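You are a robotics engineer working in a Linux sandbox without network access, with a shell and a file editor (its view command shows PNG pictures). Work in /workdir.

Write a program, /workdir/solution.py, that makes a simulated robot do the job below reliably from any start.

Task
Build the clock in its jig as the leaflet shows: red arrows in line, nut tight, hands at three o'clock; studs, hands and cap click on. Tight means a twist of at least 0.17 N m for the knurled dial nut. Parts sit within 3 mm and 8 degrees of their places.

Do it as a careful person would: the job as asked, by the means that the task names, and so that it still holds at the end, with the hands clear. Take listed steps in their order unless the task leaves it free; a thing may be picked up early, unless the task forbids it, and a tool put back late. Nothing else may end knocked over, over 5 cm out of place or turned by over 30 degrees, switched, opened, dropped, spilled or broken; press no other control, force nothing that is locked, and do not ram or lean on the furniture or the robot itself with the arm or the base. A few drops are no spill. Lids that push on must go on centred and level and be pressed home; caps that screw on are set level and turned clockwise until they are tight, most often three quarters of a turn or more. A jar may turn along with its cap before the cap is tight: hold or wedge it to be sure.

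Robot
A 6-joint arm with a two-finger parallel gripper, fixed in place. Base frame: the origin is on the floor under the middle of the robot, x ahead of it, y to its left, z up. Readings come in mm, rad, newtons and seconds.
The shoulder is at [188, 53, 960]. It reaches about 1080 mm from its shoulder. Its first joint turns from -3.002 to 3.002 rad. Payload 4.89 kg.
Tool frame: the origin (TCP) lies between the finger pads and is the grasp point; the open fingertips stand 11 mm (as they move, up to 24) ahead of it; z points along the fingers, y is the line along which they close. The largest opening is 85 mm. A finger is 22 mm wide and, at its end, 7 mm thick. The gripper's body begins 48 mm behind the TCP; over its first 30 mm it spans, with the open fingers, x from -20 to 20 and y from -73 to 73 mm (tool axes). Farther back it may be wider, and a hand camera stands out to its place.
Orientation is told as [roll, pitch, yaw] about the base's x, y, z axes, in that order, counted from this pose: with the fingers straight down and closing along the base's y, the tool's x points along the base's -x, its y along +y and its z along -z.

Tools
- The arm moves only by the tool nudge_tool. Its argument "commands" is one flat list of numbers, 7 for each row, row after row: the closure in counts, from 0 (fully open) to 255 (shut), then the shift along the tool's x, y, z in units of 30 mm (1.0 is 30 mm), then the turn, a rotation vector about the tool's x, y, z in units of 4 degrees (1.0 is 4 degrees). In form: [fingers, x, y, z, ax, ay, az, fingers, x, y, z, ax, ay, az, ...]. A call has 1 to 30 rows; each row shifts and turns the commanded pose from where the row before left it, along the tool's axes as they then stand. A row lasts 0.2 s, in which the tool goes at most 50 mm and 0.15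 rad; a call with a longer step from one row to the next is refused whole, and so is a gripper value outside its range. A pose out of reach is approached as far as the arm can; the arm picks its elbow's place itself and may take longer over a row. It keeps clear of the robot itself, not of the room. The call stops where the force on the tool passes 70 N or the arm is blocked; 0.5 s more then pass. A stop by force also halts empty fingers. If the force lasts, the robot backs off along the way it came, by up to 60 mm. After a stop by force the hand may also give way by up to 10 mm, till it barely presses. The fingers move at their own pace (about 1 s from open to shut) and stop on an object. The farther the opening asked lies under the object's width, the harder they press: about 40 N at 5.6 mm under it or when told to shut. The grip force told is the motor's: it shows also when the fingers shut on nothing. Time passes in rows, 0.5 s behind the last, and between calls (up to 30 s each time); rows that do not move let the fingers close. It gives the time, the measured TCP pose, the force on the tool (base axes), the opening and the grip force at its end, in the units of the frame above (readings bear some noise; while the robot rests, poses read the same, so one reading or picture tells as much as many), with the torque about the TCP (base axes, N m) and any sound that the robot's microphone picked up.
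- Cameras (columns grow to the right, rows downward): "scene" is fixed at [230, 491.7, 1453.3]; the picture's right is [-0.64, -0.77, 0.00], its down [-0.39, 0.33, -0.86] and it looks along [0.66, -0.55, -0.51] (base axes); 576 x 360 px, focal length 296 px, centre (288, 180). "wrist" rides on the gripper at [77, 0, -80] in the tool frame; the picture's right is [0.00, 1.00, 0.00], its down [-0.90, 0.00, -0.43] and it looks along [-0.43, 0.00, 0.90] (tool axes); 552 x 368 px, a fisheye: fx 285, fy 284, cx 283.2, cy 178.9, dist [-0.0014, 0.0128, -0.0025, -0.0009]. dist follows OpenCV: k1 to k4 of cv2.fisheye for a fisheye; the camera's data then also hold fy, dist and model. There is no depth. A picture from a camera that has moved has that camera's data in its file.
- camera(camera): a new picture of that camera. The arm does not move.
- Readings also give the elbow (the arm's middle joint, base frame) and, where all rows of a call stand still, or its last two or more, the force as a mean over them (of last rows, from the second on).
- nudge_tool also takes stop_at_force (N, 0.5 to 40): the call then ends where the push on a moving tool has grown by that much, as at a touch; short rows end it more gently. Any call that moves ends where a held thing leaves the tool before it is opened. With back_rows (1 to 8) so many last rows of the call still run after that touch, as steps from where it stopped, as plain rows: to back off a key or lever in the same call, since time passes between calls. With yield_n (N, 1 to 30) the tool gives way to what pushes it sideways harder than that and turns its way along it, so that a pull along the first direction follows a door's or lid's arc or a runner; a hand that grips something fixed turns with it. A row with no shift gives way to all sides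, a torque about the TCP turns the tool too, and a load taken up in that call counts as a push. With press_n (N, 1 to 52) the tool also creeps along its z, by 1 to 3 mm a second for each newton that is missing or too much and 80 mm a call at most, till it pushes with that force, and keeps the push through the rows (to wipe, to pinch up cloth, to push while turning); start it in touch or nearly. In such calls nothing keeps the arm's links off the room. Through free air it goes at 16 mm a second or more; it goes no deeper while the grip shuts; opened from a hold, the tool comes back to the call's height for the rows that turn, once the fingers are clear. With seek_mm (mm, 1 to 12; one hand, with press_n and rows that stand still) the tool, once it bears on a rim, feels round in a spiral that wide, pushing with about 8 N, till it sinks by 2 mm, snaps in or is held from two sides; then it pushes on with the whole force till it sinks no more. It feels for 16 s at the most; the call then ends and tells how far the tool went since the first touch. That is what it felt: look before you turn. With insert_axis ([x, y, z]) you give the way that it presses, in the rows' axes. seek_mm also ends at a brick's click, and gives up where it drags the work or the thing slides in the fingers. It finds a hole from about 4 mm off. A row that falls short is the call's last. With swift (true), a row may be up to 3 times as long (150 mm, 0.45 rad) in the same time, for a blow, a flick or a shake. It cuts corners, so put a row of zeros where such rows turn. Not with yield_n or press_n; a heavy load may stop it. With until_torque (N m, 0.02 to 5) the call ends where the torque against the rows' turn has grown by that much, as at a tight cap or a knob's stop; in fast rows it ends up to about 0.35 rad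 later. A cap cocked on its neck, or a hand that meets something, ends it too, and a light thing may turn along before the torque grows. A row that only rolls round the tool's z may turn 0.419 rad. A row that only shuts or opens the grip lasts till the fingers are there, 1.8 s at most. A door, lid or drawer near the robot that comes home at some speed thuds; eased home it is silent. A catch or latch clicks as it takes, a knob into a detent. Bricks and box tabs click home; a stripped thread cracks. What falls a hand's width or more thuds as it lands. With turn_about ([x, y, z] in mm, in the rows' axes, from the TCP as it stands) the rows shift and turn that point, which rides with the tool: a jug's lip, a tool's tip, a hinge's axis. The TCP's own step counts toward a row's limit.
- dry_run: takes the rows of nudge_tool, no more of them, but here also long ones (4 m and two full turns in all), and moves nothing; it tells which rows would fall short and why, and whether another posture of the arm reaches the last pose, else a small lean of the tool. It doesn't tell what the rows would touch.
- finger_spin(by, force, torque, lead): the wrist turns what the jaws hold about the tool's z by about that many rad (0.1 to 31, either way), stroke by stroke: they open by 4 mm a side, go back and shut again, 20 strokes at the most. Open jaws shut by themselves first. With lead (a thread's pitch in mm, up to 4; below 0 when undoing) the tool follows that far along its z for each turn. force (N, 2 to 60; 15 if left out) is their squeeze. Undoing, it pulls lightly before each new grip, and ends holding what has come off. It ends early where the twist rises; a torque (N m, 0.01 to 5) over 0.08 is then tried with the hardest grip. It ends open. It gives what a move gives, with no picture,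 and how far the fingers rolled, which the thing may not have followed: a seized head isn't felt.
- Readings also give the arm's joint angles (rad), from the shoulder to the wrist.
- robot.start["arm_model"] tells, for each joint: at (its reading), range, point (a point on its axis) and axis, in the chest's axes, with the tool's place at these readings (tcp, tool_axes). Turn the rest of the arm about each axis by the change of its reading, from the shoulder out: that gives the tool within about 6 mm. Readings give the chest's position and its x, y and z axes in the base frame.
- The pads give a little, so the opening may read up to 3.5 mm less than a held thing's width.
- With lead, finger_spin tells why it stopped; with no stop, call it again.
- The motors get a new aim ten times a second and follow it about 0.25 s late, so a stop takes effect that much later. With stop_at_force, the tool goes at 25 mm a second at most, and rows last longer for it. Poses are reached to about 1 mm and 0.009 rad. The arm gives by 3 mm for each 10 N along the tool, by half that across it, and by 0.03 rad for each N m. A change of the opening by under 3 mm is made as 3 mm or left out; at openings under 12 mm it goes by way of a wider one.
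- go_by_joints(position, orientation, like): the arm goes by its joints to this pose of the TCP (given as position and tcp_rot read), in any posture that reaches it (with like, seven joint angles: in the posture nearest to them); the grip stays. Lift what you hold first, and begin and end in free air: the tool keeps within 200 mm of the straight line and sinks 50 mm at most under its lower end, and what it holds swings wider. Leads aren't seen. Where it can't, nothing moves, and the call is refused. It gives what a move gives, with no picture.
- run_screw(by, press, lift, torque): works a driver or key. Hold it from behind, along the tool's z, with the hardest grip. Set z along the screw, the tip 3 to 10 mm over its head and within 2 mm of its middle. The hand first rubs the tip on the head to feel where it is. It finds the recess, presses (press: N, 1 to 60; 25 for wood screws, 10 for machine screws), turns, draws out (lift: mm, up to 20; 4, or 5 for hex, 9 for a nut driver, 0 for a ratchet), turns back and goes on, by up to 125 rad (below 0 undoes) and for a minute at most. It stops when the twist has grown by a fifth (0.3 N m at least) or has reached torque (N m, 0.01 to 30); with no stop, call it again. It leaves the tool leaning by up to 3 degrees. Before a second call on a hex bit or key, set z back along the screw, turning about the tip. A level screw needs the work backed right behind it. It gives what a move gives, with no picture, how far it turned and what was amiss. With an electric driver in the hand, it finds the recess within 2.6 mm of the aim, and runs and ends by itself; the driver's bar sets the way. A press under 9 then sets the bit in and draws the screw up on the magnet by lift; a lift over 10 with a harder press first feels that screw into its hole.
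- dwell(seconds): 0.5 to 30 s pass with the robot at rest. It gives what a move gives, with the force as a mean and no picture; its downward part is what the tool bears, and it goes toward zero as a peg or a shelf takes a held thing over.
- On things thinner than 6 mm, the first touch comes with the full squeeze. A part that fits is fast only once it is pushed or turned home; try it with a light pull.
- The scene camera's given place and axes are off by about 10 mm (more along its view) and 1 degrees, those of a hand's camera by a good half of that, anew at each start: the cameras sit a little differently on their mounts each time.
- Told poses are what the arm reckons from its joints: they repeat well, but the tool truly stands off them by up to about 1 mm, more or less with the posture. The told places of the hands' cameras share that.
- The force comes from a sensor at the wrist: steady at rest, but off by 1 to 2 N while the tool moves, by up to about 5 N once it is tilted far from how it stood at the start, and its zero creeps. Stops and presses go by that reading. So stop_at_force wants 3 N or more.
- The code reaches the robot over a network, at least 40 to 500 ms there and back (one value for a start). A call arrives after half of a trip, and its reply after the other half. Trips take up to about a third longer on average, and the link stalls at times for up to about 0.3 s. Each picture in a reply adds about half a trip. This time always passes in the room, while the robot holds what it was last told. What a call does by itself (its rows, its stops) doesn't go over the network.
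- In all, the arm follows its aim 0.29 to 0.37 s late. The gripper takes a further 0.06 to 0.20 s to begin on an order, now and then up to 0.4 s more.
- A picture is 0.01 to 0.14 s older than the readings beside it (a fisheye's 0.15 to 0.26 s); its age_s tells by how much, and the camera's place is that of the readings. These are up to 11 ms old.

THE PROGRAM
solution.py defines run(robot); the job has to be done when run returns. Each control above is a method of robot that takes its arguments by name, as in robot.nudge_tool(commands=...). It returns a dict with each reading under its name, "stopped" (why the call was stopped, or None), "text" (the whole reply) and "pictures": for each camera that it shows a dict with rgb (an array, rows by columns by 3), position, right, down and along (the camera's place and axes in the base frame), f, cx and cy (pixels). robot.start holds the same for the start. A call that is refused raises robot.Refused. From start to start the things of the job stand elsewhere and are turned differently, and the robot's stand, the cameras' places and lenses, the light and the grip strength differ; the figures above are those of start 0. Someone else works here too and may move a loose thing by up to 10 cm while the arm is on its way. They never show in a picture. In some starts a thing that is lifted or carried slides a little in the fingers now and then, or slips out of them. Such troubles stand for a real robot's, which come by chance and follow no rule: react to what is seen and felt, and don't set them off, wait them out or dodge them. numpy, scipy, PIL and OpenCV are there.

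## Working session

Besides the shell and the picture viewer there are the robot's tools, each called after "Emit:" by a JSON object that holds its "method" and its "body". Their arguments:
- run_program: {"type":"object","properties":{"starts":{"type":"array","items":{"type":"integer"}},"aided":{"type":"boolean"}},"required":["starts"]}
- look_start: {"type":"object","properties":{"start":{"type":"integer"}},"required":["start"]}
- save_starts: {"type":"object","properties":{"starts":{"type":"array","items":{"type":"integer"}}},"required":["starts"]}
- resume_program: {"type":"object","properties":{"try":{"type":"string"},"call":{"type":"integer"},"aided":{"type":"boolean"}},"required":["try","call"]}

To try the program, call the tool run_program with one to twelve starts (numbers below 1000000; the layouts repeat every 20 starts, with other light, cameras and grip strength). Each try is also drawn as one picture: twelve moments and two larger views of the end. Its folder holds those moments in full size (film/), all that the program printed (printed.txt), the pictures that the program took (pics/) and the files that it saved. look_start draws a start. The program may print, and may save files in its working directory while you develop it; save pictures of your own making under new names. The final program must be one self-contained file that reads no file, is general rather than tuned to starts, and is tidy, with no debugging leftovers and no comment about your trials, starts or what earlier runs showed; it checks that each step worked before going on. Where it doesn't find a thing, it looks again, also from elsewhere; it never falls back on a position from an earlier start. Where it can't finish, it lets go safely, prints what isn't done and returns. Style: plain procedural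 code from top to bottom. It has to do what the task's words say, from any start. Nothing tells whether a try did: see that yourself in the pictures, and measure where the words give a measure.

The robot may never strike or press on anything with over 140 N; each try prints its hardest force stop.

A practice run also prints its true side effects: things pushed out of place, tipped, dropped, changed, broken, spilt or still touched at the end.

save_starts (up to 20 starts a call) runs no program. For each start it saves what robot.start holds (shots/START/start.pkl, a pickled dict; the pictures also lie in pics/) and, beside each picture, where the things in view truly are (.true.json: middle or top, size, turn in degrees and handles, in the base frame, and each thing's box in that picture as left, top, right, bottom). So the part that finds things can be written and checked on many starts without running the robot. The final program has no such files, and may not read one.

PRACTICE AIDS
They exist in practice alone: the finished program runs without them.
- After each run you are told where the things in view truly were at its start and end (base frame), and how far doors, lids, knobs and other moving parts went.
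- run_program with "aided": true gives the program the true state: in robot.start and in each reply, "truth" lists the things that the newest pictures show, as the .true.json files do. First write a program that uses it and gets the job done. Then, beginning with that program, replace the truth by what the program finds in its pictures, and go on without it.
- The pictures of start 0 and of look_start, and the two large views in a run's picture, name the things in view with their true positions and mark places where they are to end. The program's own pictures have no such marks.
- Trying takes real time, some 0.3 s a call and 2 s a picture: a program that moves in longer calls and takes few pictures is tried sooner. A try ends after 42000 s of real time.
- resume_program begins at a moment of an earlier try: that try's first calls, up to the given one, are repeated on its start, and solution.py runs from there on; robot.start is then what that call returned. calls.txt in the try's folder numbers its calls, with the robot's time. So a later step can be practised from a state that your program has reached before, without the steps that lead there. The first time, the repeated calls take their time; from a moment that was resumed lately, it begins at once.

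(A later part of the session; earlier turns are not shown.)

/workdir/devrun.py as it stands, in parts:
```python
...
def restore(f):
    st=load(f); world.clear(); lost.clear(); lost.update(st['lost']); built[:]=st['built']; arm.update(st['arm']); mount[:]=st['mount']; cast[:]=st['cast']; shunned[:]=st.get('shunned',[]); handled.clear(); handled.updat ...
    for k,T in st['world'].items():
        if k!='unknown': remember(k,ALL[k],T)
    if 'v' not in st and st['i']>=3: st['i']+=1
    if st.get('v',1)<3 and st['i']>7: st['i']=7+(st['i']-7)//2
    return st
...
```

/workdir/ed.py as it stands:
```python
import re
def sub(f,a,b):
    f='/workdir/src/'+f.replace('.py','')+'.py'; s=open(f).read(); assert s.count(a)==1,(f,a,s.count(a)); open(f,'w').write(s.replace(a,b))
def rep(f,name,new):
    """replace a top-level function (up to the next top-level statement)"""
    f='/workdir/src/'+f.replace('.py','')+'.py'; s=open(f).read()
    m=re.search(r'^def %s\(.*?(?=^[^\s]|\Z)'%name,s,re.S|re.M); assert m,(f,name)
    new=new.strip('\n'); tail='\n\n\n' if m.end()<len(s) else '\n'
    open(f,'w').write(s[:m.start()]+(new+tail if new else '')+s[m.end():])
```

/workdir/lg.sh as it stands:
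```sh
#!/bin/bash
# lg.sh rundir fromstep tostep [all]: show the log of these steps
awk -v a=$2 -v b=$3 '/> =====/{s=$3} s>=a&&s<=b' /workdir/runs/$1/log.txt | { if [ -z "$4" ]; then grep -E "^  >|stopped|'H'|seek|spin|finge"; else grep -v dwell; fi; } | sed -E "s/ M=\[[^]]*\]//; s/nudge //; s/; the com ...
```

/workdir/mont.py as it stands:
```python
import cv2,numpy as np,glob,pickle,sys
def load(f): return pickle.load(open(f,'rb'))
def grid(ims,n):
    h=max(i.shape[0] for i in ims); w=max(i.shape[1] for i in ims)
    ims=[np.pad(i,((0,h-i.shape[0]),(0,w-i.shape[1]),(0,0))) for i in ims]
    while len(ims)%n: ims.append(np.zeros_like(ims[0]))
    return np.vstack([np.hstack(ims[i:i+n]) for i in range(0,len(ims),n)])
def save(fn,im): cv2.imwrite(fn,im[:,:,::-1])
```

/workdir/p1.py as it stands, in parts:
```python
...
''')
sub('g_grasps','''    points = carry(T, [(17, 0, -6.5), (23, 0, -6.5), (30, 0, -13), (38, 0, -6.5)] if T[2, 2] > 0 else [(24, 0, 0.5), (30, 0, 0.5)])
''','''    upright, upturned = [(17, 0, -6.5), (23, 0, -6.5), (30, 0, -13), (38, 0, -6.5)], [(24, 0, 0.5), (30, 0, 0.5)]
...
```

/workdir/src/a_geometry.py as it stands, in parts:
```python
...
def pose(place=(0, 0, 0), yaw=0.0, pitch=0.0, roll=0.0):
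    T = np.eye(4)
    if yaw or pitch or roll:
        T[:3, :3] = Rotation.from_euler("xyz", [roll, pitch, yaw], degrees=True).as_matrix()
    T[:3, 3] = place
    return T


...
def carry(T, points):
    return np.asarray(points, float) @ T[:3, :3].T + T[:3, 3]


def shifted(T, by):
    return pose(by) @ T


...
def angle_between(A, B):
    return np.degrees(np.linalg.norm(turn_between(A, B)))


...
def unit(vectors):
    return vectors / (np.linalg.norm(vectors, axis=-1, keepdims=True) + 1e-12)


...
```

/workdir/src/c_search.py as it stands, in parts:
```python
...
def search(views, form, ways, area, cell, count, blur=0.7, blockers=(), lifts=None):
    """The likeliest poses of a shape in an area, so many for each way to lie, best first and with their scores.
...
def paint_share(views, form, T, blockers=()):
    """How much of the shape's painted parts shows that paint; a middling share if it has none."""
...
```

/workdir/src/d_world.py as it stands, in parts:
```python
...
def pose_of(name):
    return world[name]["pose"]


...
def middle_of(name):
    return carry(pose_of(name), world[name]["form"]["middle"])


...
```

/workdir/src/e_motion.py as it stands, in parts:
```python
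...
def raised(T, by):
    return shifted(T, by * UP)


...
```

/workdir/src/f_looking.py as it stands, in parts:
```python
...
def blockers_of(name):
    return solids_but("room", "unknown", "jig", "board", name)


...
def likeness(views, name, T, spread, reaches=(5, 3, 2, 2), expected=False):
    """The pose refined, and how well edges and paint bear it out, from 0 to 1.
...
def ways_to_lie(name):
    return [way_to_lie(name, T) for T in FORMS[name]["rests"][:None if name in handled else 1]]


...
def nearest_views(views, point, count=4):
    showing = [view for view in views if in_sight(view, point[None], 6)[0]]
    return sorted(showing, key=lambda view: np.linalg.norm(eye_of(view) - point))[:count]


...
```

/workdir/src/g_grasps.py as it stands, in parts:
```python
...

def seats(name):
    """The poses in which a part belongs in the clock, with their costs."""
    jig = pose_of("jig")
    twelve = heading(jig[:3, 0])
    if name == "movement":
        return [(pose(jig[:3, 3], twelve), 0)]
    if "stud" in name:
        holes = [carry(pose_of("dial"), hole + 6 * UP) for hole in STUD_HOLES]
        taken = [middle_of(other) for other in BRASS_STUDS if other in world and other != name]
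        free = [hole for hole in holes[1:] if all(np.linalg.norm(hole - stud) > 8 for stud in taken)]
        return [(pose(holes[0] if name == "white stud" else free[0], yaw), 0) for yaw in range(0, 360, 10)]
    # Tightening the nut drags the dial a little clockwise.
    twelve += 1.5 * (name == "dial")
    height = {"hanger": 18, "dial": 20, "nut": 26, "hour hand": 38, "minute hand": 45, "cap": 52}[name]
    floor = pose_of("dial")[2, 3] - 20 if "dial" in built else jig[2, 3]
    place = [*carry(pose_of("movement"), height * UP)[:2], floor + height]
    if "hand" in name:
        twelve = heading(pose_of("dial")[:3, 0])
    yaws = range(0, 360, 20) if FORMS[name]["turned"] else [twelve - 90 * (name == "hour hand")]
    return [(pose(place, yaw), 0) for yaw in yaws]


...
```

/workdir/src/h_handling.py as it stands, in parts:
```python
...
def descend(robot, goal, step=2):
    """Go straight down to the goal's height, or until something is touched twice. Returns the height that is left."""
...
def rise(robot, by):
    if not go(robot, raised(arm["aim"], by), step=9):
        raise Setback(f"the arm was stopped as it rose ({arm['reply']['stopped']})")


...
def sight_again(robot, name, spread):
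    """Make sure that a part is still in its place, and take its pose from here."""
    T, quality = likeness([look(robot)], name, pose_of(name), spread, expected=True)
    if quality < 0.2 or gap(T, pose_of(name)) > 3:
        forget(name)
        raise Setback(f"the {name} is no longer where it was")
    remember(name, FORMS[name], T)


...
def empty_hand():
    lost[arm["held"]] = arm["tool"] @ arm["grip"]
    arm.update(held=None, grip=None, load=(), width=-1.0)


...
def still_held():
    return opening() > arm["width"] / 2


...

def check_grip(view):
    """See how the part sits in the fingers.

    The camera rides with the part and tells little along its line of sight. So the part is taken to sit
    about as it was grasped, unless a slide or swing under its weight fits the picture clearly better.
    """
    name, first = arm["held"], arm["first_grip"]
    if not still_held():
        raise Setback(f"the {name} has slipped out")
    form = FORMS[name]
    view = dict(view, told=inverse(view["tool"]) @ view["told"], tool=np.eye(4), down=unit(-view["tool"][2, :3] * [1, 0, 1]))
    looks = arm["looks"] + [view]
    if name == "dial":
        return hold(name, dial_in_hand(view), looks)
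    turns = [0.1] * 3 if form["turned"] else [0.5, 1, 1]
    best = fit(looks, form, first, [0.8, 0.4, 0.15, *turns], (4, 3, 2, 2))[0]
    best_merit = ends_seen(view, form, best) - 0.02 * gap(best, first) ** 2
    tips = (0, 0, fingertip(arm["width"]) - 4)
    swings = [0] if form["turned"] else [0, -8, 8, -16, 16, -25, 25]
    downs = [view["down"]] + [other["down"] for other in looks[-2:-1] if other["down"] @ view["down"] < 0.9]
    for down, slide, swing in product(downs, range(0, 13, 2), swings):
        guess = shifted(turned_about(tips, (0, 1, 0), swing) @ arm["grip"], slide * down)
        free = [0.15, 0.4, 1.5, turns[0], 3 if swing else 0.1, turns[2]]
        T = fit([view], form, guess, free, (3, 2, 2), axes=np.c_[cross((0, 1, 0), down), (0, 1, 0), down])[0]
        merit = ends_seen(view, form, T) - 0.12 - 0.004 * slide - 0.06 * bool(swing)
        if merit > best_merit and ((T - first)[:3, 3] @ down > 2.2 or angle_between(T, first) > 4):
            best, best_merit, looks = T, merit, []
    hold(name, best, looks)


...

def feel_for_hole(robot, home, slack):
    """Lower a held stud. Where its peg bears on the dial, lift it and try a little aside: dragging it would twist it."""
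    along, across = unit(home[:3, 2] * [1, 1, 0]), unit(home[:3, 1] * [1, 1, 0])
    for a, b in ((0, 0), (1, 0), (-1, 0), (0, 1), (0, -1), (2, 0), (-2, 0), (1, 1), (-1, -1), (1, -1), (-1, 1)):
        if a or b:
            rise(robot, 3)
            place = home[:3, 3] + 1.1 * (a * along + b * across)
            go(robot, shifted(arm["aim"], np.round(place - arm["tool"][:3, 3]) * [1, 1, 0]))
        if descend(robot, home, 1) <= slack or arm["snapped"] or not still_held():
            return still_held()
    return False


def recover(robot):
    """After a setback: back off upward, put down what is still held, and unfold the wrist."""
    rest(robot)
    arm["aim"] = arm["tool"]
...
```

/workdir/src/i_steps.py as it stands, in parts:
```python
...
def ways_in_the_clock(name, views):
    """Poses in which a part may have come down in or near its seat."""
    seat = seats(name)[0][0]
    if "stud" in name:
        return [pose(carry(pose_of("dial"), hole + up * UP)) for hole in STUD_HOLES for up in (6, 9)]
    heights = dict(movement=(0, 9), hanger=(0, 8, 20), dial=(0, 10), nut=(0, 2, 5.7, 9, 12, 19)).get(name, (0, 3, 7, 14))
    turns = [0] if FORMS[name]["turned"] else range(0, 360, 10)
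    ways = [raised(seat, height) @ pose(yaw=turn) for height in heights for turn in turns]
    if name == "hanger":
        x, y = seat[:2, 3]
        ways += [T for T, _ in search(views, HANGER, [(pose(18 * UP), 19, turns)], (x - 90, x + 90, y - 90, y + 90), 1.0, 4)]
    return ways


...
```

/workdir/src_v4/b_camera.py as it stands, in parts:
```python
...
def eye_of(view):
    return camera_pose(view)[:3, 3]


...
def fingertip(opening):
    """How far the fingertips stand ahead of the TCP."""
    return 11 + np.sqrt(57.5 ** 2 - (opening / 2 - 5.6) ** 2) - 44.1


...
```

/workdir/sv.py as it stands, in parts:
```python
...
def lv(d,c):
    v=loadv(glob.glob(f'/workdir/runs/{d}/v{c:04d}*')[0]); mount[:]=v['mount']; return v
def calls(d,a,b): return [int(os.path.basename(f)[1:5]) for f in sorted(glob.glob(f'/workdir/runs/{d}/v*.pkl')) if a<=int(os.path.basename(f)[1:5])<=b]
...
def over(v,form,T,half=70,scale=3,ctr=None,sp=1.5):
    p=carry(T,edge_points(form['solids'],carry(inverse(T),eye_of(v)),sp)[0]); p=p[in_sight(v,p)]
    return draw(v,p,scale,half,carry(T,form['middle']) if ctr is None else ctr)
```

```bash
cd /workdir && ./lg.sh 035_start259 8 13 | grep -v "check_grip\|track\|sight_again\|hover" | cut -c1-170 | head -90
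```

```text
 > ===== 8 click_on brass stud A 2169
 > sits_right brass stud A False [571.78 -349.88 747.54] [0. 90. -177.2]
 > best_grasp brass stud A room 4.0 cost 0.0 exact True tool [0. -8. 2.8]
 > descend left -0.3
#797 2014.8 {saf: 5, 'rows': 11} p=[607.0, -287.9, 789.8] F=[0.7, -0.1, 6.3] w=14.0/31.8 ["stopped in row 11: FORCE"]
 > descend left 1.9
 > look_at_seat brass stud A [610.24 -269.11 775.16] [0.9 1.2 0.]
 > sits_right brass stud A True [610.24 -269.11 775.16] [0.9 1.2 0.]
#812 2043.2 {saf: 5, 'rows': 9} p=[610.7, -268.0, 812.0] F=[0.3, 0.3, 1.1] w=0.0/18.1 ["stopped in row 9: FORCE"]
#813 2044.8 {saf: 5, 'rows': 7} p=[610.8, -268.2, 812.0] F=[0.5, 0.1, 1.1] w=0.0/17.1 ["stopped in row 5: FORCE"]
 > descend left 6.7
#816 2050.8 {'press_n': 30, 'rows': 6, 'H': 'snap'} p=[610.7, -268.6, 810.2] F=[-2.55, 2.49, 24.05] w=0.0/21.8 ['heard: snap']
 > ===== 9 click_on brass stud B 2231
 > sits_right brass stud B False [700.85 -353.65 747.83] [0. 90. -30.9]
 > best_grasp brass stud B room -1000.0 
 > best_grasp brass stud B room 4.0 cost 0.5 exact False tool [0. -0. -30.9]
 > descend left 0.0
#828 2076.1 {saf: 5, 'rows': 14} p=[504.2, -438.1, 766.5] F=[0.5, 0.9, 0.1] w=14.0/32.1 ["stopped in row 14: FORCE"]
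#829 2077.7 {saf: 5, 'rows': 3} p=[504.2, -438.1, 766.5] F=[0.5, 0.7, 0.0] w=14.0/31.5 ["stopped in row 3: FORCE"]
 > descend left 2.2
 > recognise brass stud B q=0.71 [496.66 -439.36 747.79] [-0. 90. 30.]
 > park brass stud B
 > sits_right brass stud B False [496.66 -439.36 747.79] [-0. 90. 30.]
 > best_grasp brass stud B room 4.0 cost 0.0 exact True tool [0. -8. -150.]
 > descend left 0.8
#863 2133.4 {saf: 5, 'rows': 11} p=[524.2, -213.1, 789.4] F=[1.0, 2.6, 5.7] w=14.0/32.2 ["stopped in row 11: FORCE"]
 > descend left 1.8
 > look_at_seat brass stud B [539.84 -200.1 775.16] [0.4 0.1 0.]
 > sits_right brass stud B True [539.84 -200.1 775.16] [0.4 0.1 0.]
#878 2162.7 {saf: 5, 'rows': 9} p=[539.1, -199.4, 811.8] F=[0.3, 0.7, 0.5] w=0.0/22.0 ["stopped in row 7: FORCE"]
#879 2164.3 {saf: 5, 'rows': 7} p=[539.2, -199.5, 811.8] F=[0.1, 0.9, 0.6] w=0.0/22.1 ["stopped in row 5: FORCE"]
 > descend left 6.5
#880 2166.3 {'press_n': 15, 'rows': 6, 'H': 'snap'} p=[539.3, -199.5, 810.6] F=[-2.11, 2.82, 13.48] w=0.0/22.5 ['heard: snap']
 > ===== 10 click_on brass stud C 2328
 > sits_right brass stud C False [802.19 -148.05 747.55] [-180. 90. 57.8]
 > best_grasp brass stud C room 3.6 cost 0.0 exact True tool [0. -8. 57.8]
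 > descend left 0.3
 > descend left -0.3
 > look_at_seat brass stud C [679.97 -198.87 774.52] [-0.2 -0.1 0.]
 > sits_right brass stud C False [679.97 -198.87 774.52] [-0.2 -0.1 0.]
 > best_grasp brass stud C room -1000.0 
 > best_grasp brass stud C room -0.0 cost 7.2 exact False tool [0. -0. -20.8]
 > descend left 0.7
#920 2242.0 {'rows': 5, 'H': 'pop'} p=[685.5, -200.8, 842.8] F=[0.7, 0.9, -0.3] w=13.6/31.5 ['heard: pop']
 > descend left 1.6
 > recognise brass stud C q=0.12 [441.53 -381.69 745.01] [0. 48.1 -96.]
 > park brass stud C
 > recognise brass stud C q=0.00 [672.78 -481.23 753.89] [0. 48. 116.9]
 > recognise brass stud C q=0.16 [419.66 -390.12 744.1] [0. 48.4 -101.7]
 > recognise brass stud C q=0.22 [422.22 -386.65 745.01] [-0. 48.1 4.9]
 > recognise brass stud C q=0.20 [420.46 -391.81 745.2] [-0. 48. 35.]
 > recognise brass stud C q=0.72 [533.74 -43.44 747.38] [0. 90. -122.9]
 > sits_right brass stud C False [533.74 -43.44 747.38] [0. 90. -122.9]
 > best_grasp brass stud C room 3.5 cost 0.0 exact True tool [0. -8. 57.1]
 > descend left -0.1
#1035 2478.6 {saf: 5, 'rows': 11} p=[622.8, -114.7, 789.4] F=[0.2, 3.8, -2.4] w=13.6/31.9 ["stopped in row 11: FORCE"]
 > descend left 0.8
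 > look_at_seat brass stud C [610.59 -129.42 775.23] [0.5 0.4 0.]
 > sits_right brass stud C True [610.59 -129.42 775.23] [0.5 0.4 0.]
#1050 2507.4 {saf: 5, 'rows': 9} p=[612.3, -129.7, 812.0] F=[0.2, 0.8, 0.5] w=0.0/21.8 ["stopped in row 9: FORCE"]
#1051 2509.0 {saf: 5, 'rows': 7} p=[612.3, -129.7, 812.0] F=[0.1, 0.8, 0.4] w=0.0/22.4 ["stopped in row 4: FORCE"]
 > descend left 6.6
#1054 2515.1 {'press_n': 30, 'rows': 6, 'H': 'snap'} p=[612.4, -129.8, 810.2] F=[-5.14, 3.45, 24.53] w=0.0/21.9 ['heard: snap']
 > ===== 11 click_on hour hand 2615
 > sits_right hour hand False [670.48 -476.06 756.71] [4.2 0.9 -99.9]
 > best_grasp hour hand room 4.0 cost 0.0 exact True tool [4.2 0.9 -99.9]
 > descend left 0.6
#1076 2556.4 {saf: 5, 'rows': 25, 'H': 'snap'} p=[611.1, -198.4, 811.9] F=[-0.3, 0.7, 0.0] w=13.2/31.9 ['heard: snap', "stopped in row 25: FORCE"]
 > descend left 0.4
 > look_at_seat hour hand [610.11 -199.98 785.49] [-0.3 -0.2 -89.9]
 > sits_right hour hand True [610.11 -199.98 785.49] [-0.3 -0.2 -89.9]
 > ===== 12 click_on minute hand 2658
 > sits_right minute hand False [635.93 -566.39 756.63] [2.6 0.8 -9.8]
 > best_grasp minute hand room 4.0 cost 0.0 exact True tool [2.6 0.8 -9.8]
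 > descend left -1.2
#1105 2607.7 {saf: 5, 'rows': 18} p=[610.8, -200.0, 818.5] F=[0.1, 0.4, 1.4] w=12.8/32.0 ["stopped in row 18: FORCE"]
 > descend left 1.9
#1106 2609.7 {'press_n': 15, 'rows': 6, 'H': 'snap'} p=[610.9, -199.9, 817.1] F=[-2.63, 2.01, 12.2] w=12.8/31.8 ['heard: snap']
 > look_at_seat minute hand [610.48 -200.67 793.] [-1.5 0.6 -1.]
 > sits_right minute hand True [610.48 -200.67 793.] [-1.5 0.6 -1.]
 > ===== 13 click_on cap 2707
 > sits_right cap False [511.4 -328.48 740.2] [0. 0. -150.]
 > best_grasp cap room 4.0 cost 0.0 exact True tool [-0. -0. -50.]
 > descend left -0.3
 > descend left 1.9
#1139 2664.3 {'press_n': 30, 'rows': 6, 'H': 'snap'} p=[611.6, -201.0, 823.6] F=[-5.44, 3.82, 23.48] w=12.8/31.4 ['heard: snap']
 > look_at_seat cap [610.67 -200.17 800.02] [-1.1 -0.7 0.]
 > sits_right cap True [610.67 -200.17 800.02] [-1.1 -0.7 0.]
```

View /workdir/runs/035_start259/film.png

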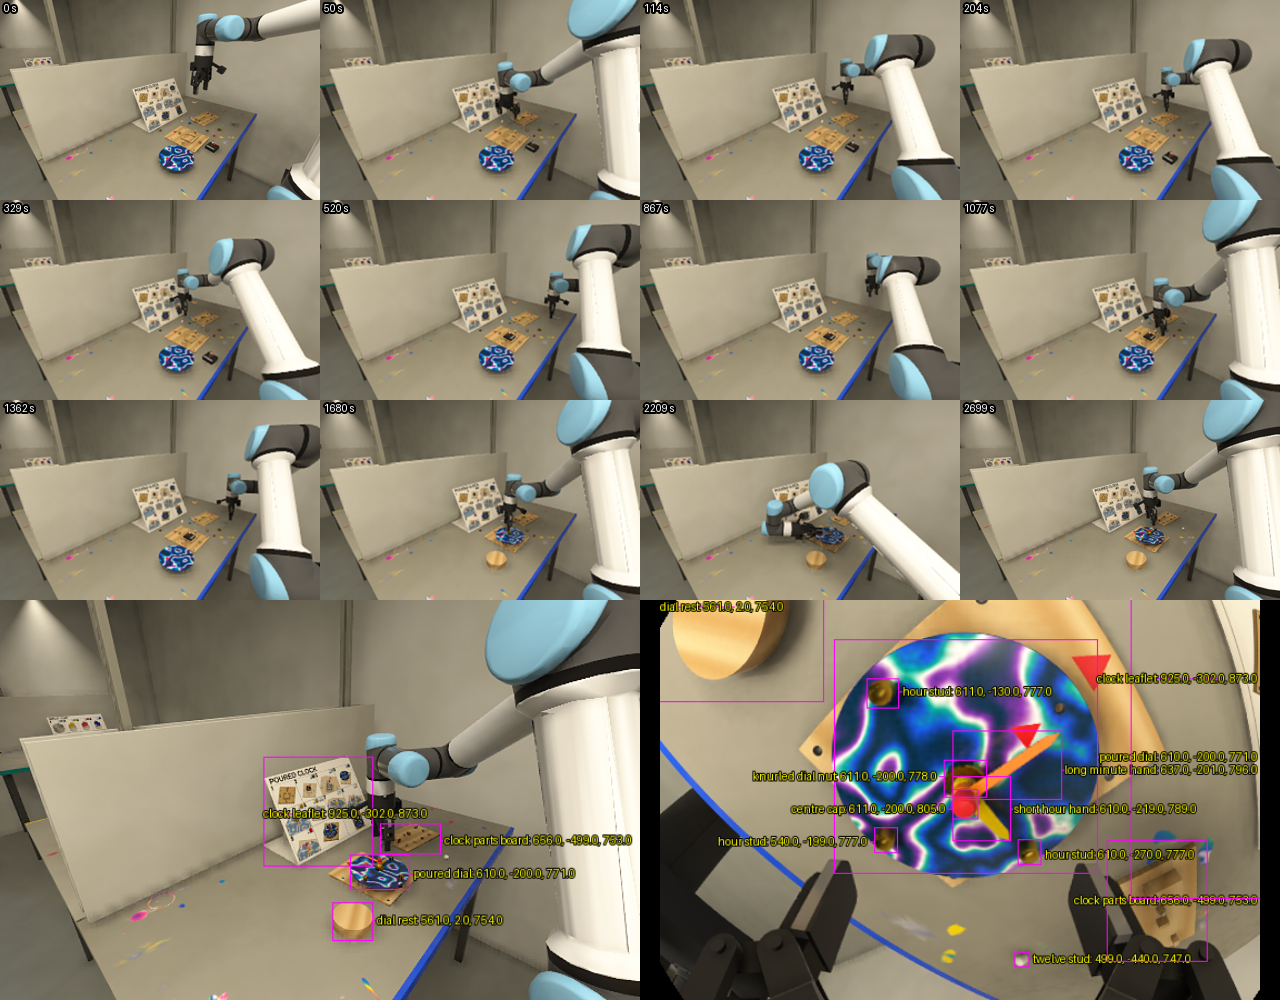

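```bash
cd /workdir && ./lg.sh 035_start259 10 10 all | cut -c1-190 | head -42; python3 -c "
from mont import *
import glob
for f in sorted(glob.glob('runs/03[45]*/ck01.pkl')):
    s=load(f); print(f[5:17],s['mount'][:3].round(1),np.degrees(s['mount'][3:]).round(2),'dial z %.1f'%s['world']['dial'][2,3],'mov z %.1f'%s['world']['movement'][2,3],'nut z %.1f'%s['world']['nut'][2,3],'jig',s['world']['jig'][:3,3].round(1))
"
```

```text
 > ===== 10 click_on brass stud C 2328
 > sits_right brass stud C False [802.19 -148.05 747.55] [-180. 90. 57.8]
 > best_grasp brass stud C room 3.6 cost 0.0 exact True tool [0. -8. 57.8]
#883 2171.6 {'rows': 2} p=[539.3, -199.2, 840.4] F=[0.59, 0.62, -0.53] w=24.0/0.0 
#884 2176.1 {'rows': 18} p=[795.4, -159.8, 802.0] F=[0.58, 0.57, 0.61] w=24.0/0.0 
 > sight_again brass stud C q=0.80 moved [0.17 0.39 -0.02] 0.1 -> [802.37 -147.66 747.54] [-0. 90. -122.1]
#887 2182.0 {saf: 5, 'rows': 18} p=[794.8, -160.1, 767.2] F=[0.6, 0.4, 0.5] w=24.0/0.2 
 > descend left 0.3
#888 2184.1 {'rows': 2} p=[794.8, -160.1, 767.3] F=[0.42, 0.65, 0.68] w=13.6/31.7 
#889 2185.9 {'rows': 5} p=[794.5, -160.0, 812.1] F=[0.8, 0.5, 0.2] w=13.6/31.7 
 > check_grip brass stud C q=1 [-11.54 -0.2 21.51] [180. -82. 0.]
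#892 2192.4 {'rows': 19} p=[622.6, -114.5, 818.3] F=[0.35, 4.0, -3.31] w=13.6/31.8 
 > check_grip brass stud C q=0 [-10.11 -0.08 31.39] [-180. -82. -0.]
 > track movement q=0.71 [609.67 -200.18 768.26] [0.1 0.1 0.3]
#895 2195.5 {'rows': 2} p=[627.7, -108.1, 801.9] F=[0.2, 3.9, -4.0] w=13.6/32.1 
 > check_grip brass stud C q=0 [-18.59 -0.08 32.52] [-180. -82. 0.]
 > track movement q=0.67 [609.49 -200.42 768.5] [0. 0.1 0.3]
#898 2198.2 {'rows': 1} p=[628.4, -107.2, 806.3] F=[0.3, 4.3, -3.7] w=13.6/31.6 
 > check_grip brass stud C q=1 [-18.44 -0.17 32.51] [-180. -82. 0.]
 > track movement q=0.69 [609.53 -200.5 768.48] [0. 0.1 0.2]
#901 2201.0 {'rows': 1} p=[629.3, -106.7, 806.1] F=[0.5, 4.3, -3.6] w=13.6/31.6 
 > check_grip brass stud C q=2 [-18.47 -0.16 32.51] [-180. -82. 0.]
 > track movement q=0.68 [609.56 -200.28 768.33] [0.1 0.1 0.3]
 > hover err [0.36 -0.07 -0.37] 0.5 tool [0. 82. 50.]
#904 2205.7 {saf: 5, 'rows': 11} p=[628.8, -106.2, 796.4] F=[0.3, 4.1, -3.3] w=13.6/31.8 
 > descend left -0.3
#905 2207.1 {'rows': 2} p=[628.8, -106.1, 796.3] F=[0.5, 4.42, -3.2] w=20.4/0.0 
#906 2208.9 {'rows': 5} p=[629.3, -105.6, 841.6] F=[0.5, 4.1, -4.1] w=20.4/0.0 
#907 2211.0 {'rows': 2} p=[629.3, -105.6, 841.7] F=[0.55, 4.21, -3.93] w=85.2/0.0 
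#908 2215.6 {'rows': 19} p=[625.1, -114.0, 834.4] F=[0.77, 0.83, 0.32] w=85.2/0.0 
#911 2221.9 {'rows': 20} p=[616.0, -150.2, 834.5] F=[0.6, 0.98, -0.57] w=85.2/0.0 
 > track movement q=0.71 [609.92 -199.77 767.87] [0.1 0.1 0.4]
 > look_at_seat brass stud C [679.97 -198.87 774.52] [-0.2 -0.1 0.]
 > sits_right brass stud C False [679.97 -198.87 774.52] [-0.2 -0.1 0.]
 > best_grasp brass stud C room -1000.0 
 > best_grasp brass stud C room -0.0 cost 7.2 exact False tool [0. -0. -20.8]
#914 2229.9 {'rows': 2} p=[616.0, -150.2, 834.5] F=[0.59, 1.06, -0.39] w=23.6/0.0 
#915 2232.7 {'rows': 10} p=[685.7, -200.6, 832.3] F=[0.9, 0.97, -0.24] w=23.6/0.1 
 > sight_again brass stud C q=0.56 moved [-0.15 0.08 0.] 0.0 -> [679.82 -198.79 774.52] [-0.2 -0.1 0.]
#918 2238.6 {saf: 5, 'rows': 18} p=[686.2, -201.1, 798.1] F=[0.4, 0.5, 1.0] w=23.6/0.1 
 > descend left 0.7
#919 2240.2 {'rows': 2} p=[686.2, -201.1, 798.4] F=[0.85, 0.74, 1.14] w=13.6/31.5 
034_start230 [ 0.7 -1.8  4.5] [-0.01 -0.44 -0.04] dial z 767.8 mov z 739.5 nut z 739.7 jig [ 559.5 -148.8  748.2]
034_start231 [-6.2 -1.2  5.1] [-0.57  0.43  0.15] dial z 767.6 mov z 739.3 nut z 739.8 jig [ 659.3 -199.8  748.3]
034_start233 [ 2.6  0.5 -4.3] [-0.51  0.4   0.4 ] dial z 768.0 mov z 739.9 nut z 740.4 jig [ 709.1 -199.8  748.9]
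034_start234 [ 1.7  6.2 -2.4] [-0.21 -0.21  0.3 ] dial z 767.9 mov z 740.1 nut z 740.2 jig [609.8 -99.6 748.5]
034_start235 [ 1.6 -4.7 -1.6] [-0.94  0.18 -0.08] dial z 767.5 mov z 739.5 nut z 739.8 jig [ 709.5 -250.7  748. ]
034_start237 [-2.5 -0.9  5.1] [ 0.21 -0.36  0.52] dial z 767.1 mov z 738.9 nut z 739.1 jig [ 659.9 -198.2  748. ]
034_start238 [-1.1  3.9 -0.4] [ 0.1  -0.06  0.14] dial z 767.4 mov z 739.3 nut z 739.3 jig [ 709.8 -149.7  748. ]
034_start239 [3.4 1.7 1.8] [ 0.06  0.24 -0.26] dial z 768.1 mov z 739.9 nut z 740.2 jig [ 609.7 -199.3  748.6]
035_start250 [ 1.4 -2.1 -3.9] [-0.03 -0.6  -0.16] dial z 768.5 mov z 740.9 nut z 740.9 jig [ 559.9 -150.   749.4]
035_start251 [-1.  -8.4 -6.9] [-0.79  0.07 -0.15] dial z 767.3 mov z 739.4 nut z 739.4 jig [ 659.2 -199.8  747.9]
035_start253 [ 0.2 -1.6  2.9] [-0.37  0.18  0.47] dial z 767.0 mov z 739.0 nut z 739.4 jig [ 709.6 -200.   747.6]
035_start254 [-0.4 -4.4  0.1] [-0.37  0.93  0.02] dial z 768.1 mov z 740.3 nut z 740.8 jig [610.2 -99.7 748.9]
035_start257 [-1.9  1.7 11.2] [-0.58 -0.29 -0.05] dial z 766.8 mov z 739.8 nut z 739.7 jig [ 658.8 -200.2  747.8]
035_start259 [ 1.7 -3.3  3.7] [-0.21  0.19 -0.71] dial z 768.2 mov z 739.9 nut z 740.2 jig [ 610.  -199.9  749. ]
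```

```bash
cd /workdir && cat sv.py | head -40; cat tgrip.py; python3 - <<'E'
from sv import *
ims=[]
for n in (891,894,897):
    import glob
    v=load(glob.glob(f'runs/035_start259/v{n:04d}_*.pkl')[0])
    rgb=v['rgb'] if 'rgb' in v else v['pictures']['wrist']['rgb']
    ims.append(cv2.resize(np.asarray(rgb)[150:330,190:370],None,fx=2.7,fy=2.7,interpolation=cv2.INTER_CUBIC))
save('t.png',grid(ims,3))
E
```

```text
"""sv.py rundir name call call ... : overlay of held-part fits"""
from devrun import *
def lv(d,c):
    v=loadv(glob.glob(f'/workdir/runs/{d}/v{c:04d}*')[0]); mount[:]=v['mount']; return v
def calls(d,a,b): return [int(os.path.basename(f)[1:5]) for f in sorted(glob.glob(f'/workdir/runs/{d}/v*.pkl')) if a<=int(os.path.basename(f)[1:5])<=b]
def tru(v,key): return [(t['centre'],t['yaw'],t['tilt']) for t in v['truth'] or [] if key in t['name']]
def over(v,form,T,half=70,scale=3,ctr=None,sp=1.5):
    p=carry(T,edge_points(form['solids'],carry(inverse(T),eye_of(v)),sp)[0]); p=p[in_sight(v,p)]
    return draw(v,p,scale,half,carry(T,form['middle']) if ctr is None else ctr)
from sv import *
import re
KEY={'dial':'poured','movement':'movement','hanger':'hanger','nut':'dial nut','cap':'cap','hour hand':'hour hand','minute hand':'minute hand','white stud':'twelve'}
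def episodes(d):
    L=open(f'runs/{d}/log.txt').read().split('\n'); eps=[]; n=0; rim=None
    for l in L:
        m=re.match(r'#(\d+) ',l)
        if m: n=int(m[1])
        if 'best_rim' in l: rim=eval(l.split('best_rim_grasp')[1].replace('np.float64',''))
        if 'sight_again' in l: eps.append([None,None,[]])
        if 'check_grip' in l and eps:
            m=re.match(r'\s*> check_grip (.*) q=\S+ \[(.*?)\] \[(.*?)\]',l); p=np.array(m[2].split(),float); e=np.array(m[3].split(),float); G=pose(p,e[2],e[1],e[0])
            if eps[-1][0] is None:
                eps[-1][0]=m[1]
                if m[1]=='dial': eps[-1][1]=inverse(rim_tool(rim[1],rim[2]))@np.eye(4); eps[-1][1][2,3]+=2
                else: eps[-1][1]=min((g['grip'] for g in exact_grasps(m[1])),key=lambda T:gap(T,G)+angle_between(T,G)/3)
            eps[-1][2].append(n+1)
    return [e for e in eps if e[0]]
if __name__=='__main__':
  back=float(sys.argv[1])
  for d in sys.argv[2:]:
    for name,G,cs in episodes(d):
        if os.environ.get('ONLY','') not in name: continue
        v=lv(d,cs[0]); down=unit(-v['tool'][2,:3]*[1,0,1])
        lib.hold(name,shifted(G,-back*down)); arm['width']=v['opening']; out=''; t0=time.time()
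        for c in cs[:5]:
            v=lv(d,c); arm['reply']=dict(grip_width=v['opening']); q=lib.check_grip(v) or 0
            e=(arm['grip']-G)[:3,3]
            out+=f" | {e[0]:.1f},{e[1]:.1f},{e[2]:.1f} {angle_between(G,arm['grip']):.0f}{'' if arm['looks'] else ' S'}"
        print(d[-3:],name[:12].ljust(12),out,f'{(time.time()-t0)/len(cs[:5]):.1f}s')
```

View /workdir/t.png

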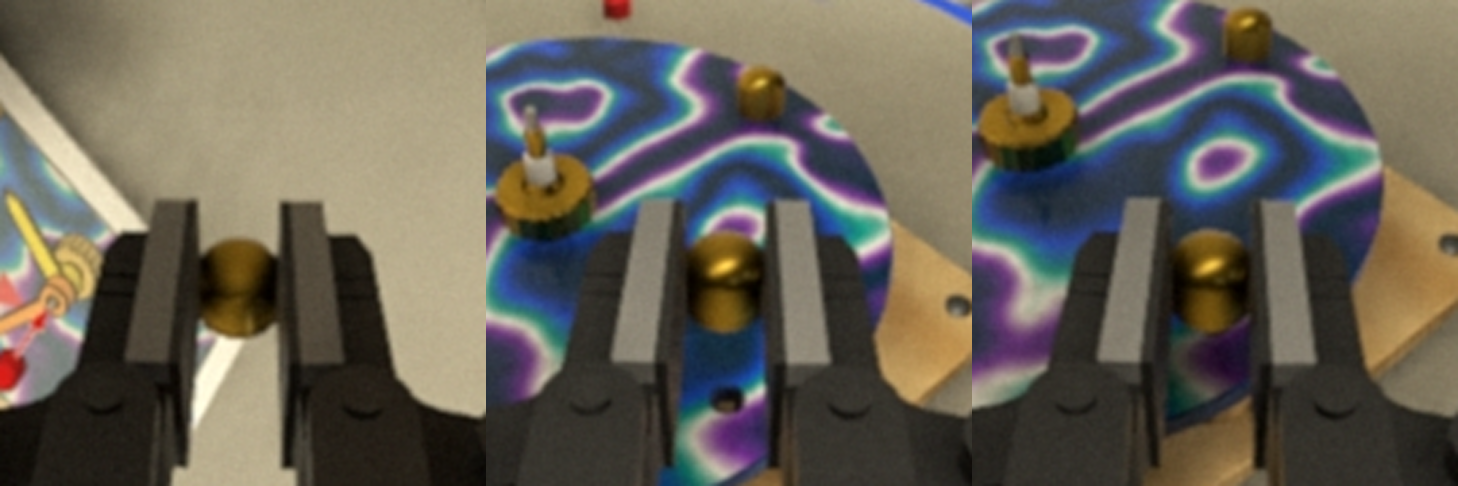

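```bash
cd /workdir && python3 - <<'E'
from ed import *
sub('h_handling','''def check_grip(view):''','''def on_the_pads(form, T):
    """Whether a part at this pose in the tool's frame would still be held."""
    corners = form["solids"][0]["corners"]
    widths = corners @ arm["first_grip"][1, :3]
    x, _, z = carry(T, corners[widths > widths.max() - 0.1]).T
    return x.min() < 11 and x.max() > -11 and z.min() < fingertip(arm["width"]) + 0.5


def check_grip(view):''')
sub('h_handling','''    tips = (0, 0, fingertip(arm["width"]) - 4)
''','''    tips, paint = (0, 0, fingertip(arm["width"]) - 4), paint_share([view], form, best)
''')
sub('h_handling','''        if merit > best_merit and ((T - first)[:3, 3] @ down > 2.2 or angle_between(T, first) > 4):
''','''        slid = (T - first)[:3, 3] @ down > 2.2 or angle_between(T, first) > 4
        if merit > best_merit and slid and on_the_pads(form, T) and paint_share([view], form, T) > 0.85 * paint - 0.05:
''')
sub('h_handling','''    if quality < 0.2 or gap(T, pose_of(name)) > 3:''','''    if quality < 0.2 or gap(T, pose_of(name)) > (6 if quality > 0.5 else 3):''')
rep('h_handling','feel_for_hole','''
def feel_for_hole(robot, home, slack):
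    """Lower a held stud. Where its peg bears on the dial, lift it and try a little aside: dragging it would twist it."""
    along, across = unit(home[:3, 2] * [1, 1, 0]), unit(home[:3, 1] * [1, 1, 0])
    touches = []
    for a, b in ((0, 0), (1, 0), (-1, 0), (0, 1), (0, -1), (2, 0), (-2, 0), (1, 1), (-1, -1), (1, -1), (-1, 1)):
        if touches:
            rise(robot, max(touches) - touches[-1] + 3)
            place = home[:3, 3] + 1.1 * (a * along + b * across)
            go(robot, shifted(arm["aim"], np.round(place - arm["tool"][:3, 3]) * [1, 1, 0]))
        touches.append(descend(robot, home, 1))
        sunk = touches[-1] <= slack or touches[-1] < min(max(touches) - 3.3, slack + 2.5)
        if sunk or arm["snapped"] or not still_held():
            return still_held()
    return False
''')
sub('i_steps','''        return [pose(carry(pose_of("dial"), hole + up * UP)) for hole in STUD_HOLES for up in (6, 9)]
''','''        return [raised(pose(hole), up) for hole in free_holes(name, STUD_HOLES) for up in (0, 3)]
''')
sub('g_grasps','''        holes = [carry(pose_of("dial"), hole + 6 * UP) for hole in STUD_HOLES]
        taken = [middle_of(other) for other in BRASS_STUDS if other in world and other != name]
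        free = [hole for hole in holes[1:] if all(np.linalg.norm(hole - stud) > 8 for stud in taken)]
        return [(pose(holes[0] if name == "white stud" else free[0], yaw), 0) for yaw in range(0, 360, 10)]
''','''        hole = free_holes(name, STUD_HOLES[:1] if name == "white stud" else STUD_HOLES[1:])[0]
        return [(pose(hole, yaw), 0) for yaw in range(0, 360, 10)]
''')
sub('g_grasps','''def seats(name):''','''def free_holes(name, holes):
    """The mouths of those of the dial's holes that hold no other stud."""
    taken = [middle_of(other) for other in built if "stud" in other and other != name]
    mouths = carry(pose_of("dial"), np.array(holes) + 6 * UP)
    return [mouth for mouth in mouths if all(np.linalg.norm(mouth - stud) > 12 for stud in taken)]


def seats(name):''')
E
python3 tgrip.py 0 035_start259 035_start254 | cut -c1-150
```

```text
259 movement      | -0.1,0.1,0.0 0 | -0.0,0.1,0.0 0 | 0.2,0.1,0.1 1 | 0.6,0.1,0.1 1 | 0.7,0.1,0.1 1 1.5s
259 hanger        | 0.4,-0.0,-0.0 2 0.9s
259 hanger        | 0.2,-0.2,0.1 0 | 0.6,-0.2,0.2 1 | 0.6,-0.2,0.2 0 | 0.6,-0.2,0.3 0 1.0s
259 dial          | -0.8,0.0,2.6 0 | -0.8,0.0,2.6 0 | -0.8,0.0,2.6 0 | -0.8,0.0,2.6 0 | -0.8,0.0,2.6 0 0.0s
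259 nut           | 0.0,-0.1,0.0 0 0.1s
259 nut           | -0.2,-0.2,-0.0 0 | -0.3,-0.2,-0.0 0 | -0.2,-0.2,-0.0 0 | -0.2,-0.2,-0.1 0 0.1s
259 white stud    | -0.6,0.0,-0.0 0 | -0.5,0.1,-0.0 0 | -0.5,0.1,-0.0 0 | -0.5,0.1,-0.0 0 | -0.6,0.1,-0.0 0 0.1s
259 brass stud A  | -0.4,-0.0,-0.0 0 | -0.4,-0.0,0.0 0 | -0.4,-0.1,0.0 0 | -0.5,-0.1,0.0 0 | -0.5,-0.1,0.0 0 0.1s
259 brass stud B  | 1.1,0.1,0.0 0 | 1.2,0.1,0.1 0 | 1.2,0.0,0.1 0 | 1.2,-0.1,0.1 0 | 1.2,-0.1,0.1 0 0.1s
259 brass stud C  | -0.0,-0.2,0.0 0 | 0.1,-0.3,0.0 0 | 1.3,-0.4,0.1 0 | 1.4,-0.4,0.1 0 | 1.3,-0.4,0.1 0 0.1s
259 brass stud C  | -0.7,-0.1,-0.0 0 | -0.7,-0.1,-0.0 0 | -0.7,-0.2,-0.0 0 | -0.7,-0.2,-0.0 0 0.1s
259 hour hand     | -0.5,-0.1,-0.0 1 | -0.5,-0.1,0.0 2 | -0.5,-0.1,0.0 2 | -0.5,-0.1,0.0 2 0.7s
259 minute hand   | -0.8,0.0,-0.0 0 | -0.9,0.0,-0.0 0 | -0.9,0.0,-0.0 0 | -0.9,0.0,-0.1 0 0.7s
259 cap           | 0.3,-0.0,0.0 0 | 0.6,-0.0,0.1 0 | 0.6,-0.0,0.1 0 | 0.6,-0.0,0.1 0 0.1s
254 hanger        | -0.6,0.3,-0.0 1 0.9s
254 movement      | -0.1,0.1,0.3 2 | 0.2,0.1,0.8 0 | 0.2,0.1,0.9 0 | 0.1,0.1,1.0 0 1.3s
254 hanger        | -0.3,0.2,-0.0 0 | -0.2,0.3,-0.0 0 | -0.1,0.3,0.0 1 | -0.1,0.3,0.0 1 0.7s
254 dial          | -0.8,0.0,0.6 0 | -0.8,0.0,0.6 0 | -0.8,0.0,0.6 0 | -0.8,0.0,0.6 0 | -0.8,0.0,0.6 0 0.0s
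254 nut           | 0.1,0.1,0.0 0 | 0.0,0.1,0.1 0 | 0.0,0.1,0.1 0 | 0.0,0.0,0.1 0 | 0.0,0.0,0.1 0 0.1s
254 white stud    | 0.1,0.2,0.0 0 0.1s
254 white stud    | 0.8,0.3,0.0 0 | 0.9,0.4,0.0 0 | 0.9,0.3,0.0 0 | 0.9,0.3,0.0 0 | 0.9,0.2,0.0 0 0.1s
254 brass stud A  | -1.0,-0.1,-0.0 0 | -1.0,-0.1,-0.0 0 | -1.0,-0.1,-0.0 0 | -1.0,-0.1,-0.0 0 | -1.0,-0.1,-0.0 0 0.1s
254 brass stud B  | -1.0,0.0,-0.0 0 | -1.0,0.1,-0.0 0 | -1.1,0.0,-0.0 0 | -1.1,0.0,-0.0 0 | -1.1,0.0,-0.0 0 0.1s
254 brass stud C  | -0.2,-0.0,0.0 0 0.1s
254 brass stud C  | -1.3,0.1,-0.0 0 0.1s
254 brass stud C  | 0.3,0.1,0.0 0 | 0.3,0.2,0.0 0 | 0.2,0.1,0.0 0 | 0.2,0.1,0.1 0 | 0.2,0.1,0.1 0 0.1s
254 hour hand     | -0.4,0.1,-0.0 0 0.6s
254 hour hand     | 0.6,0.1,0.1 1 | 0.7,0.1,0.1 2 | 0.8,0.1,0.1 2 | 0.9,0.1,0.1 3 | 0.9,0.2,0.1 3 0.7s
254 minute hand   | -0.3,0.1,-0.0 0 | -0.6,0.1,-0.0 1 | -0.6,0.1,-0.0 0 | -0.6,0.1,-0.0 0 0.7s
254 cap           | 0.8,0.4,0.0 0 | 0.9,0.5,0.0 0 | 0.9,0.5,0.1 0 | 1.0,0.5,0.1 0 0.1s
```

```bash
cd /workdir && ./lg.sh 035_start259 1 5 | grep  "=====\|recognise\|DROP\|RECOVER\|park\|look_at_seat\|best_grasp" | cut -c1-130; for s in 250 251 253 254 257; do echo $s; ./lg.sh 035_start$s 1 14 | grep  "recognise\|DROP" | cut -c4-110; done
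```

```text
 > ===== 1 seat_part movement 340
 > best_grasp movement room 4.0 cost 0.0 exact True tool [0.1 0. -7.3]
 > look_at_seat movement [609.39 -200.52 747.97] [-0.1 0.3 0.1]
 > ===== 2 seat_part hanger 401
 > best_grasp hanger room 4.0 cost 0.4 exact True tool [-0.3 1.6 19.7]
 > DROP hanger [500.35 -517.48 793.95] [0.4 -23.6 179.6]
 > RECOVER 265
 > recognise hanger q=0.20 [689.11 -441.79 760.26] [90. -0.1 170.5]
 > recognise hanger q=0.25 [690.95 -431.39 749.66] [179.9 -0.1 171.1]
 > recognise hanger q=0.21 [404.27 -820.16 741.63] [180. -0.4 -89.9]
 > recognise hanger q=0.26 [579.95 -214.3 759.78] [89.9 0.1 90.5]
 > recognise hanger q=0.23 [391.33 -804.75 754.37] [89.8 -0.1 89.9]
 > recognise hanger q=0.22 [623.66 -593.72 761.58] [89.6 0. -10.6]
 > recognise hanger q=0.23 [582.14 -213.63 758.91] [90. 0.2 89.3]
 > recognise hanger q=0.24 [580.1 -201.76 762.35] [-90. -0.2 90.7]
 > recognise hanger q=0.50 [547.92 -532.83 742.15] [-179.9 0.1 154.9]
 > best_grasp hanger room -1000.0 
 > best_grasp hanger room 4.0 cost 7.0 exact False tool [-0.1 -45. -25.]
 > RECOVER 513
 > recognise hanger q=0.58 [534.72 -528. 745.5] [-0. -22.9 -161.2]
 > best_grasp hanger room 4.0 cost 0.4 exact True tool [0. 0.9 18.7]
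 > look_at_seat hanger [610.14 -200.35 767.42] [1.9 0.1 -1.3]
 > ===== 3 check_table dial 1670
 > ===== 4 seat_part dial 1699
 > look_at_seat dial [609.41 -199.86 767.83] [0. 0.3 1.3]
 > ===== 5 seat_part nut 1766
 > best_grasp nut room 4.0 cost 0.0 exact True tool [0. -0. -60.]
 > DROP nut [527.69 -384.98 791.81] [0. -0.1 -57.1]
 > RECOVER 652
 > recognise nut q=0.76 [526.78 -385.23 739.98] [-0. 0. 30.]
 > best_grasp nut room 4.0 cost 0.0 exact True tool [-0. -0. -50.]
 > look_at_seat nut [609.61 -199.6 780.07] [-3.6 -0.9 0.]
250
DROP nut [560.83 -150.45 830.14] [-0.1 0.2 179.7]
recognise brass stud C q=0.68 [427.65 -429.97 748.3] [0. 90. 29.4]
DROP hour hand [594.55 -201.71 876.75] [68.2 24. -73.8]
recognise hour hand q=0.62 [674.84 -246.65 749.36] [91.5 4.8 -43.5]
recognise hour hand q=0.70 [385.41 -435.3 748.04] [180. -0.1 -31.]
recognise hour hand q=0.71 [404.53 -483.17 748.37] [-180. -0.1 125.2]
recognise hour hand q=0.68 [411.39 -466.4 742.59] [-0. 8.5 -89.1]
251
recognise brass stud A q=0.72 [551.63 -423.85 746.79] [-0. 90. 120.4]
DROP movement [577.06 -301.72 787.11] [0.1 0.5 -138.8]
recognise movement q=0.71 [562.19 -299.94 744.61] [-0.3 11. -154.4]
DROP hanger [530.77 -489.29 788.93] [0.3 -23.9 149.]
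recognise hanger q=0.50 [596.45 -491.09 741.28] [-179.9 -0.1 129.1]
recognise hanger q=0.63 [521.17 -538.53 744.41] [-0.2 -22.7 -119.6]
253
recognise brass stud A q=0.77 [564.31 -381.17 746.88] [-180. 89.5 -60.]
recognise brass stud B q=0.77 [601.59 -515.7 746.64] [180. 90. 29.9]
recognise hanger q=0.61 [533.26 18.88 744.55] [0.2 -22.8 0.3]
DROP nut [593.71 -397.26 794.71] [-0. 0.4 96.5]
recognise nut q=0.77 [592.77 -397.14 739.23] [-0.1 -0.1 -30.]
DROP cap [656.07 -319.87 828.39] [0. -0.3 -71.2]
recognise cap q=0.83 [731.64 -319.61 739.18] [-0. -0. 0.]
254
recognise white stud q=0.78 [463.17 -245.21 748.11] [-0. 90. 160.7]
recognise brass stud A q=0.74 [506.29 -581.66 748.54] [-0. 90. 120.5]
recognise hanger q=0.55 [797.89 -54.76 742.5] [-179.9 -0.1 105.5]
recognise hanger q=0.62 [687.08 97.22 745.4] [0. -22.7 59.9]
recognise white stud q=0.71 [528.74 -244.67 748.17] [-0. 90. 173.]
DROP white stud [632.82 -150.78 819.29] [33.3 26.8 -122.5]
recognise white stud q=0.75 [652.62 -263.22 748.4] [0. 89.9 81.]
DROP brass stud C [460.74 -407.24 885.46] [-153.3 31.5 -148.1]
recognise brass stud C q=0.73 [456.87 -427.33 748.11] [-0. 90. -7.4]
recognise brass stud C q=0.75 [512.2 -374.5 748.28] [0. 90. -175.4]
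recognise hour hand q=0.75 [672.71 -230. 741.76] [0. 8.5 -145.7]
257
recognise brass stud C q=0.67 [552.65 -401.39 747.04] [180. 89.2 -59.7]
recognise dial q=0.68 [630.42 -0.2 766.96] [0.1 0.2 59.5]
recognise white stud q=0.69 [528.2 -526.29 747.38] [-0. 90. 30.2]
recognise white stud q=0.77 [530.62 -523.11 747.3] [-0. 90. 119.8]
DROP brass stud C [658.91 -130.37 823.35] [-0. -0.4 -130.4]
recognise brass stud C q=0.63 [654.88 -135.24 781.01] [180. 90. -166.3]
DROP cap [464.22 -596.94 783.88] [0.1 -0.1 90.1]
recognise cap q=0.77 [437.11 -607.66 751.17] [-180. -0. 150.]
recognise cap q=0.69 [516.07 -528.09 751.1] [-180. -0. -120.]
recognise cap q=0.58 [526.87 -491.86 746.62] [0. 90. -112.6]
recognise cap q=0.72 [523.9 -503.54 739.83] [-0. -0. -30.]
```

```bash
cd /workdir && cat > t1.py <<'E'
from sv import *
d='035_start259'; restore(f'runs/{d}/ckR265.pkl'); empty_hand()
cs=calls(d,265,480); V={c:lv(d,c) for c in cs}
print([(c,int(eye_of(V[c])[2]-740)) for c in cs[:30]])
T=pose((547.92,-532.83,742.15),154.9,0,180); P=carry(T,HANGER['middle'])
print('lost',lost['hanger'][:3,3].round())
vs=[V[c] for c in cs[2:4]]
save('t.png',grid([over(v,HANGER,T,90,2,sp=4) for v in vs]+[over(v,HANGER,T,90,2,sp=4) for v in nearest_views([V[c] for c in cs[10:30]],P)][:2],4))
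x,y=pose_of('jig')[:2,3]; area=(x - 228, x + 460, y - 700, y + 660)
f=search(vs,HANGER,ways_to_lie('hanger'),area,1.25,6,.7,blockers_of('hanger'))
for G,s in f[:12]: print(pp(G),'%.2f'%s,'%.2f'%likeness(nearest_views(vs,carry(G,HANGER['middle'])),'hanger',G,LEANING,(5,3))[1],round(np.linalg.norm(carry(G,HANGER['middle'])-P)))
print(likeness(vs,'hanger',T,LYING)[1])
E
python3 t1.py
```

```text
[(271, 166), (274, 166), (277, 235), (280, 236), (283, 146), (286, 147), (289, 148), (292, 148), (295, 148), (298, 147), (301, 248), (304, 262), (307, 262), (310, 261), (313, 264), (316, 264), (319, 264), (322, 263), (325, 248), (328, 220), (331, 140), (334, 122), (337, 141), (340, 146), (343, 146), (346, 147), (349, 140), (352, 123), (355, 141), (358, 263)]
lost [ 500. -517.  794.]
[ 637.02 -406.    760.38] [-90.   0. -20.] 0.63 0.38 162
[ 690.26 -437.48  760.38] [-90.   0. 170.] 0.63 0.40 173
[ 515.8  -259.73  760.88] [-90.  -0.  80.] 0.57 0.27 283
[ 573.41 -220.13  760.88] [-90.   0. -90.] 0.54 0.21 287
[ 566.66 -235.13  760.88] [-90.   0.  90.] 0.52 0.24 313
[ 589.16 -490.13  760.38] [ 90.   0. -90.] 0.51 0.21 69
[ 682.31 -415.27  760.38] [-90.   0. -10.] 0.51 0.39 197
[ 704.41 -417.38  760.38] [ 90.   0. 180.] 0.51 0.31 184
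[ 532.75 -175.33  760.88] [  90.   -0. -100.] 0.50 0.32 328
[ 531.91 -296.63  752.  ] [90.  0.  0.] 0.50 0.33 237
[ 547.76 -306.52  752.  ] [  90.    0. -170.] 0.50 0.13 207
[ 568.16 -297.38  752.  ] [ 90.   0. 180.] 0.50 0.16 220
0.5446511036844813
```

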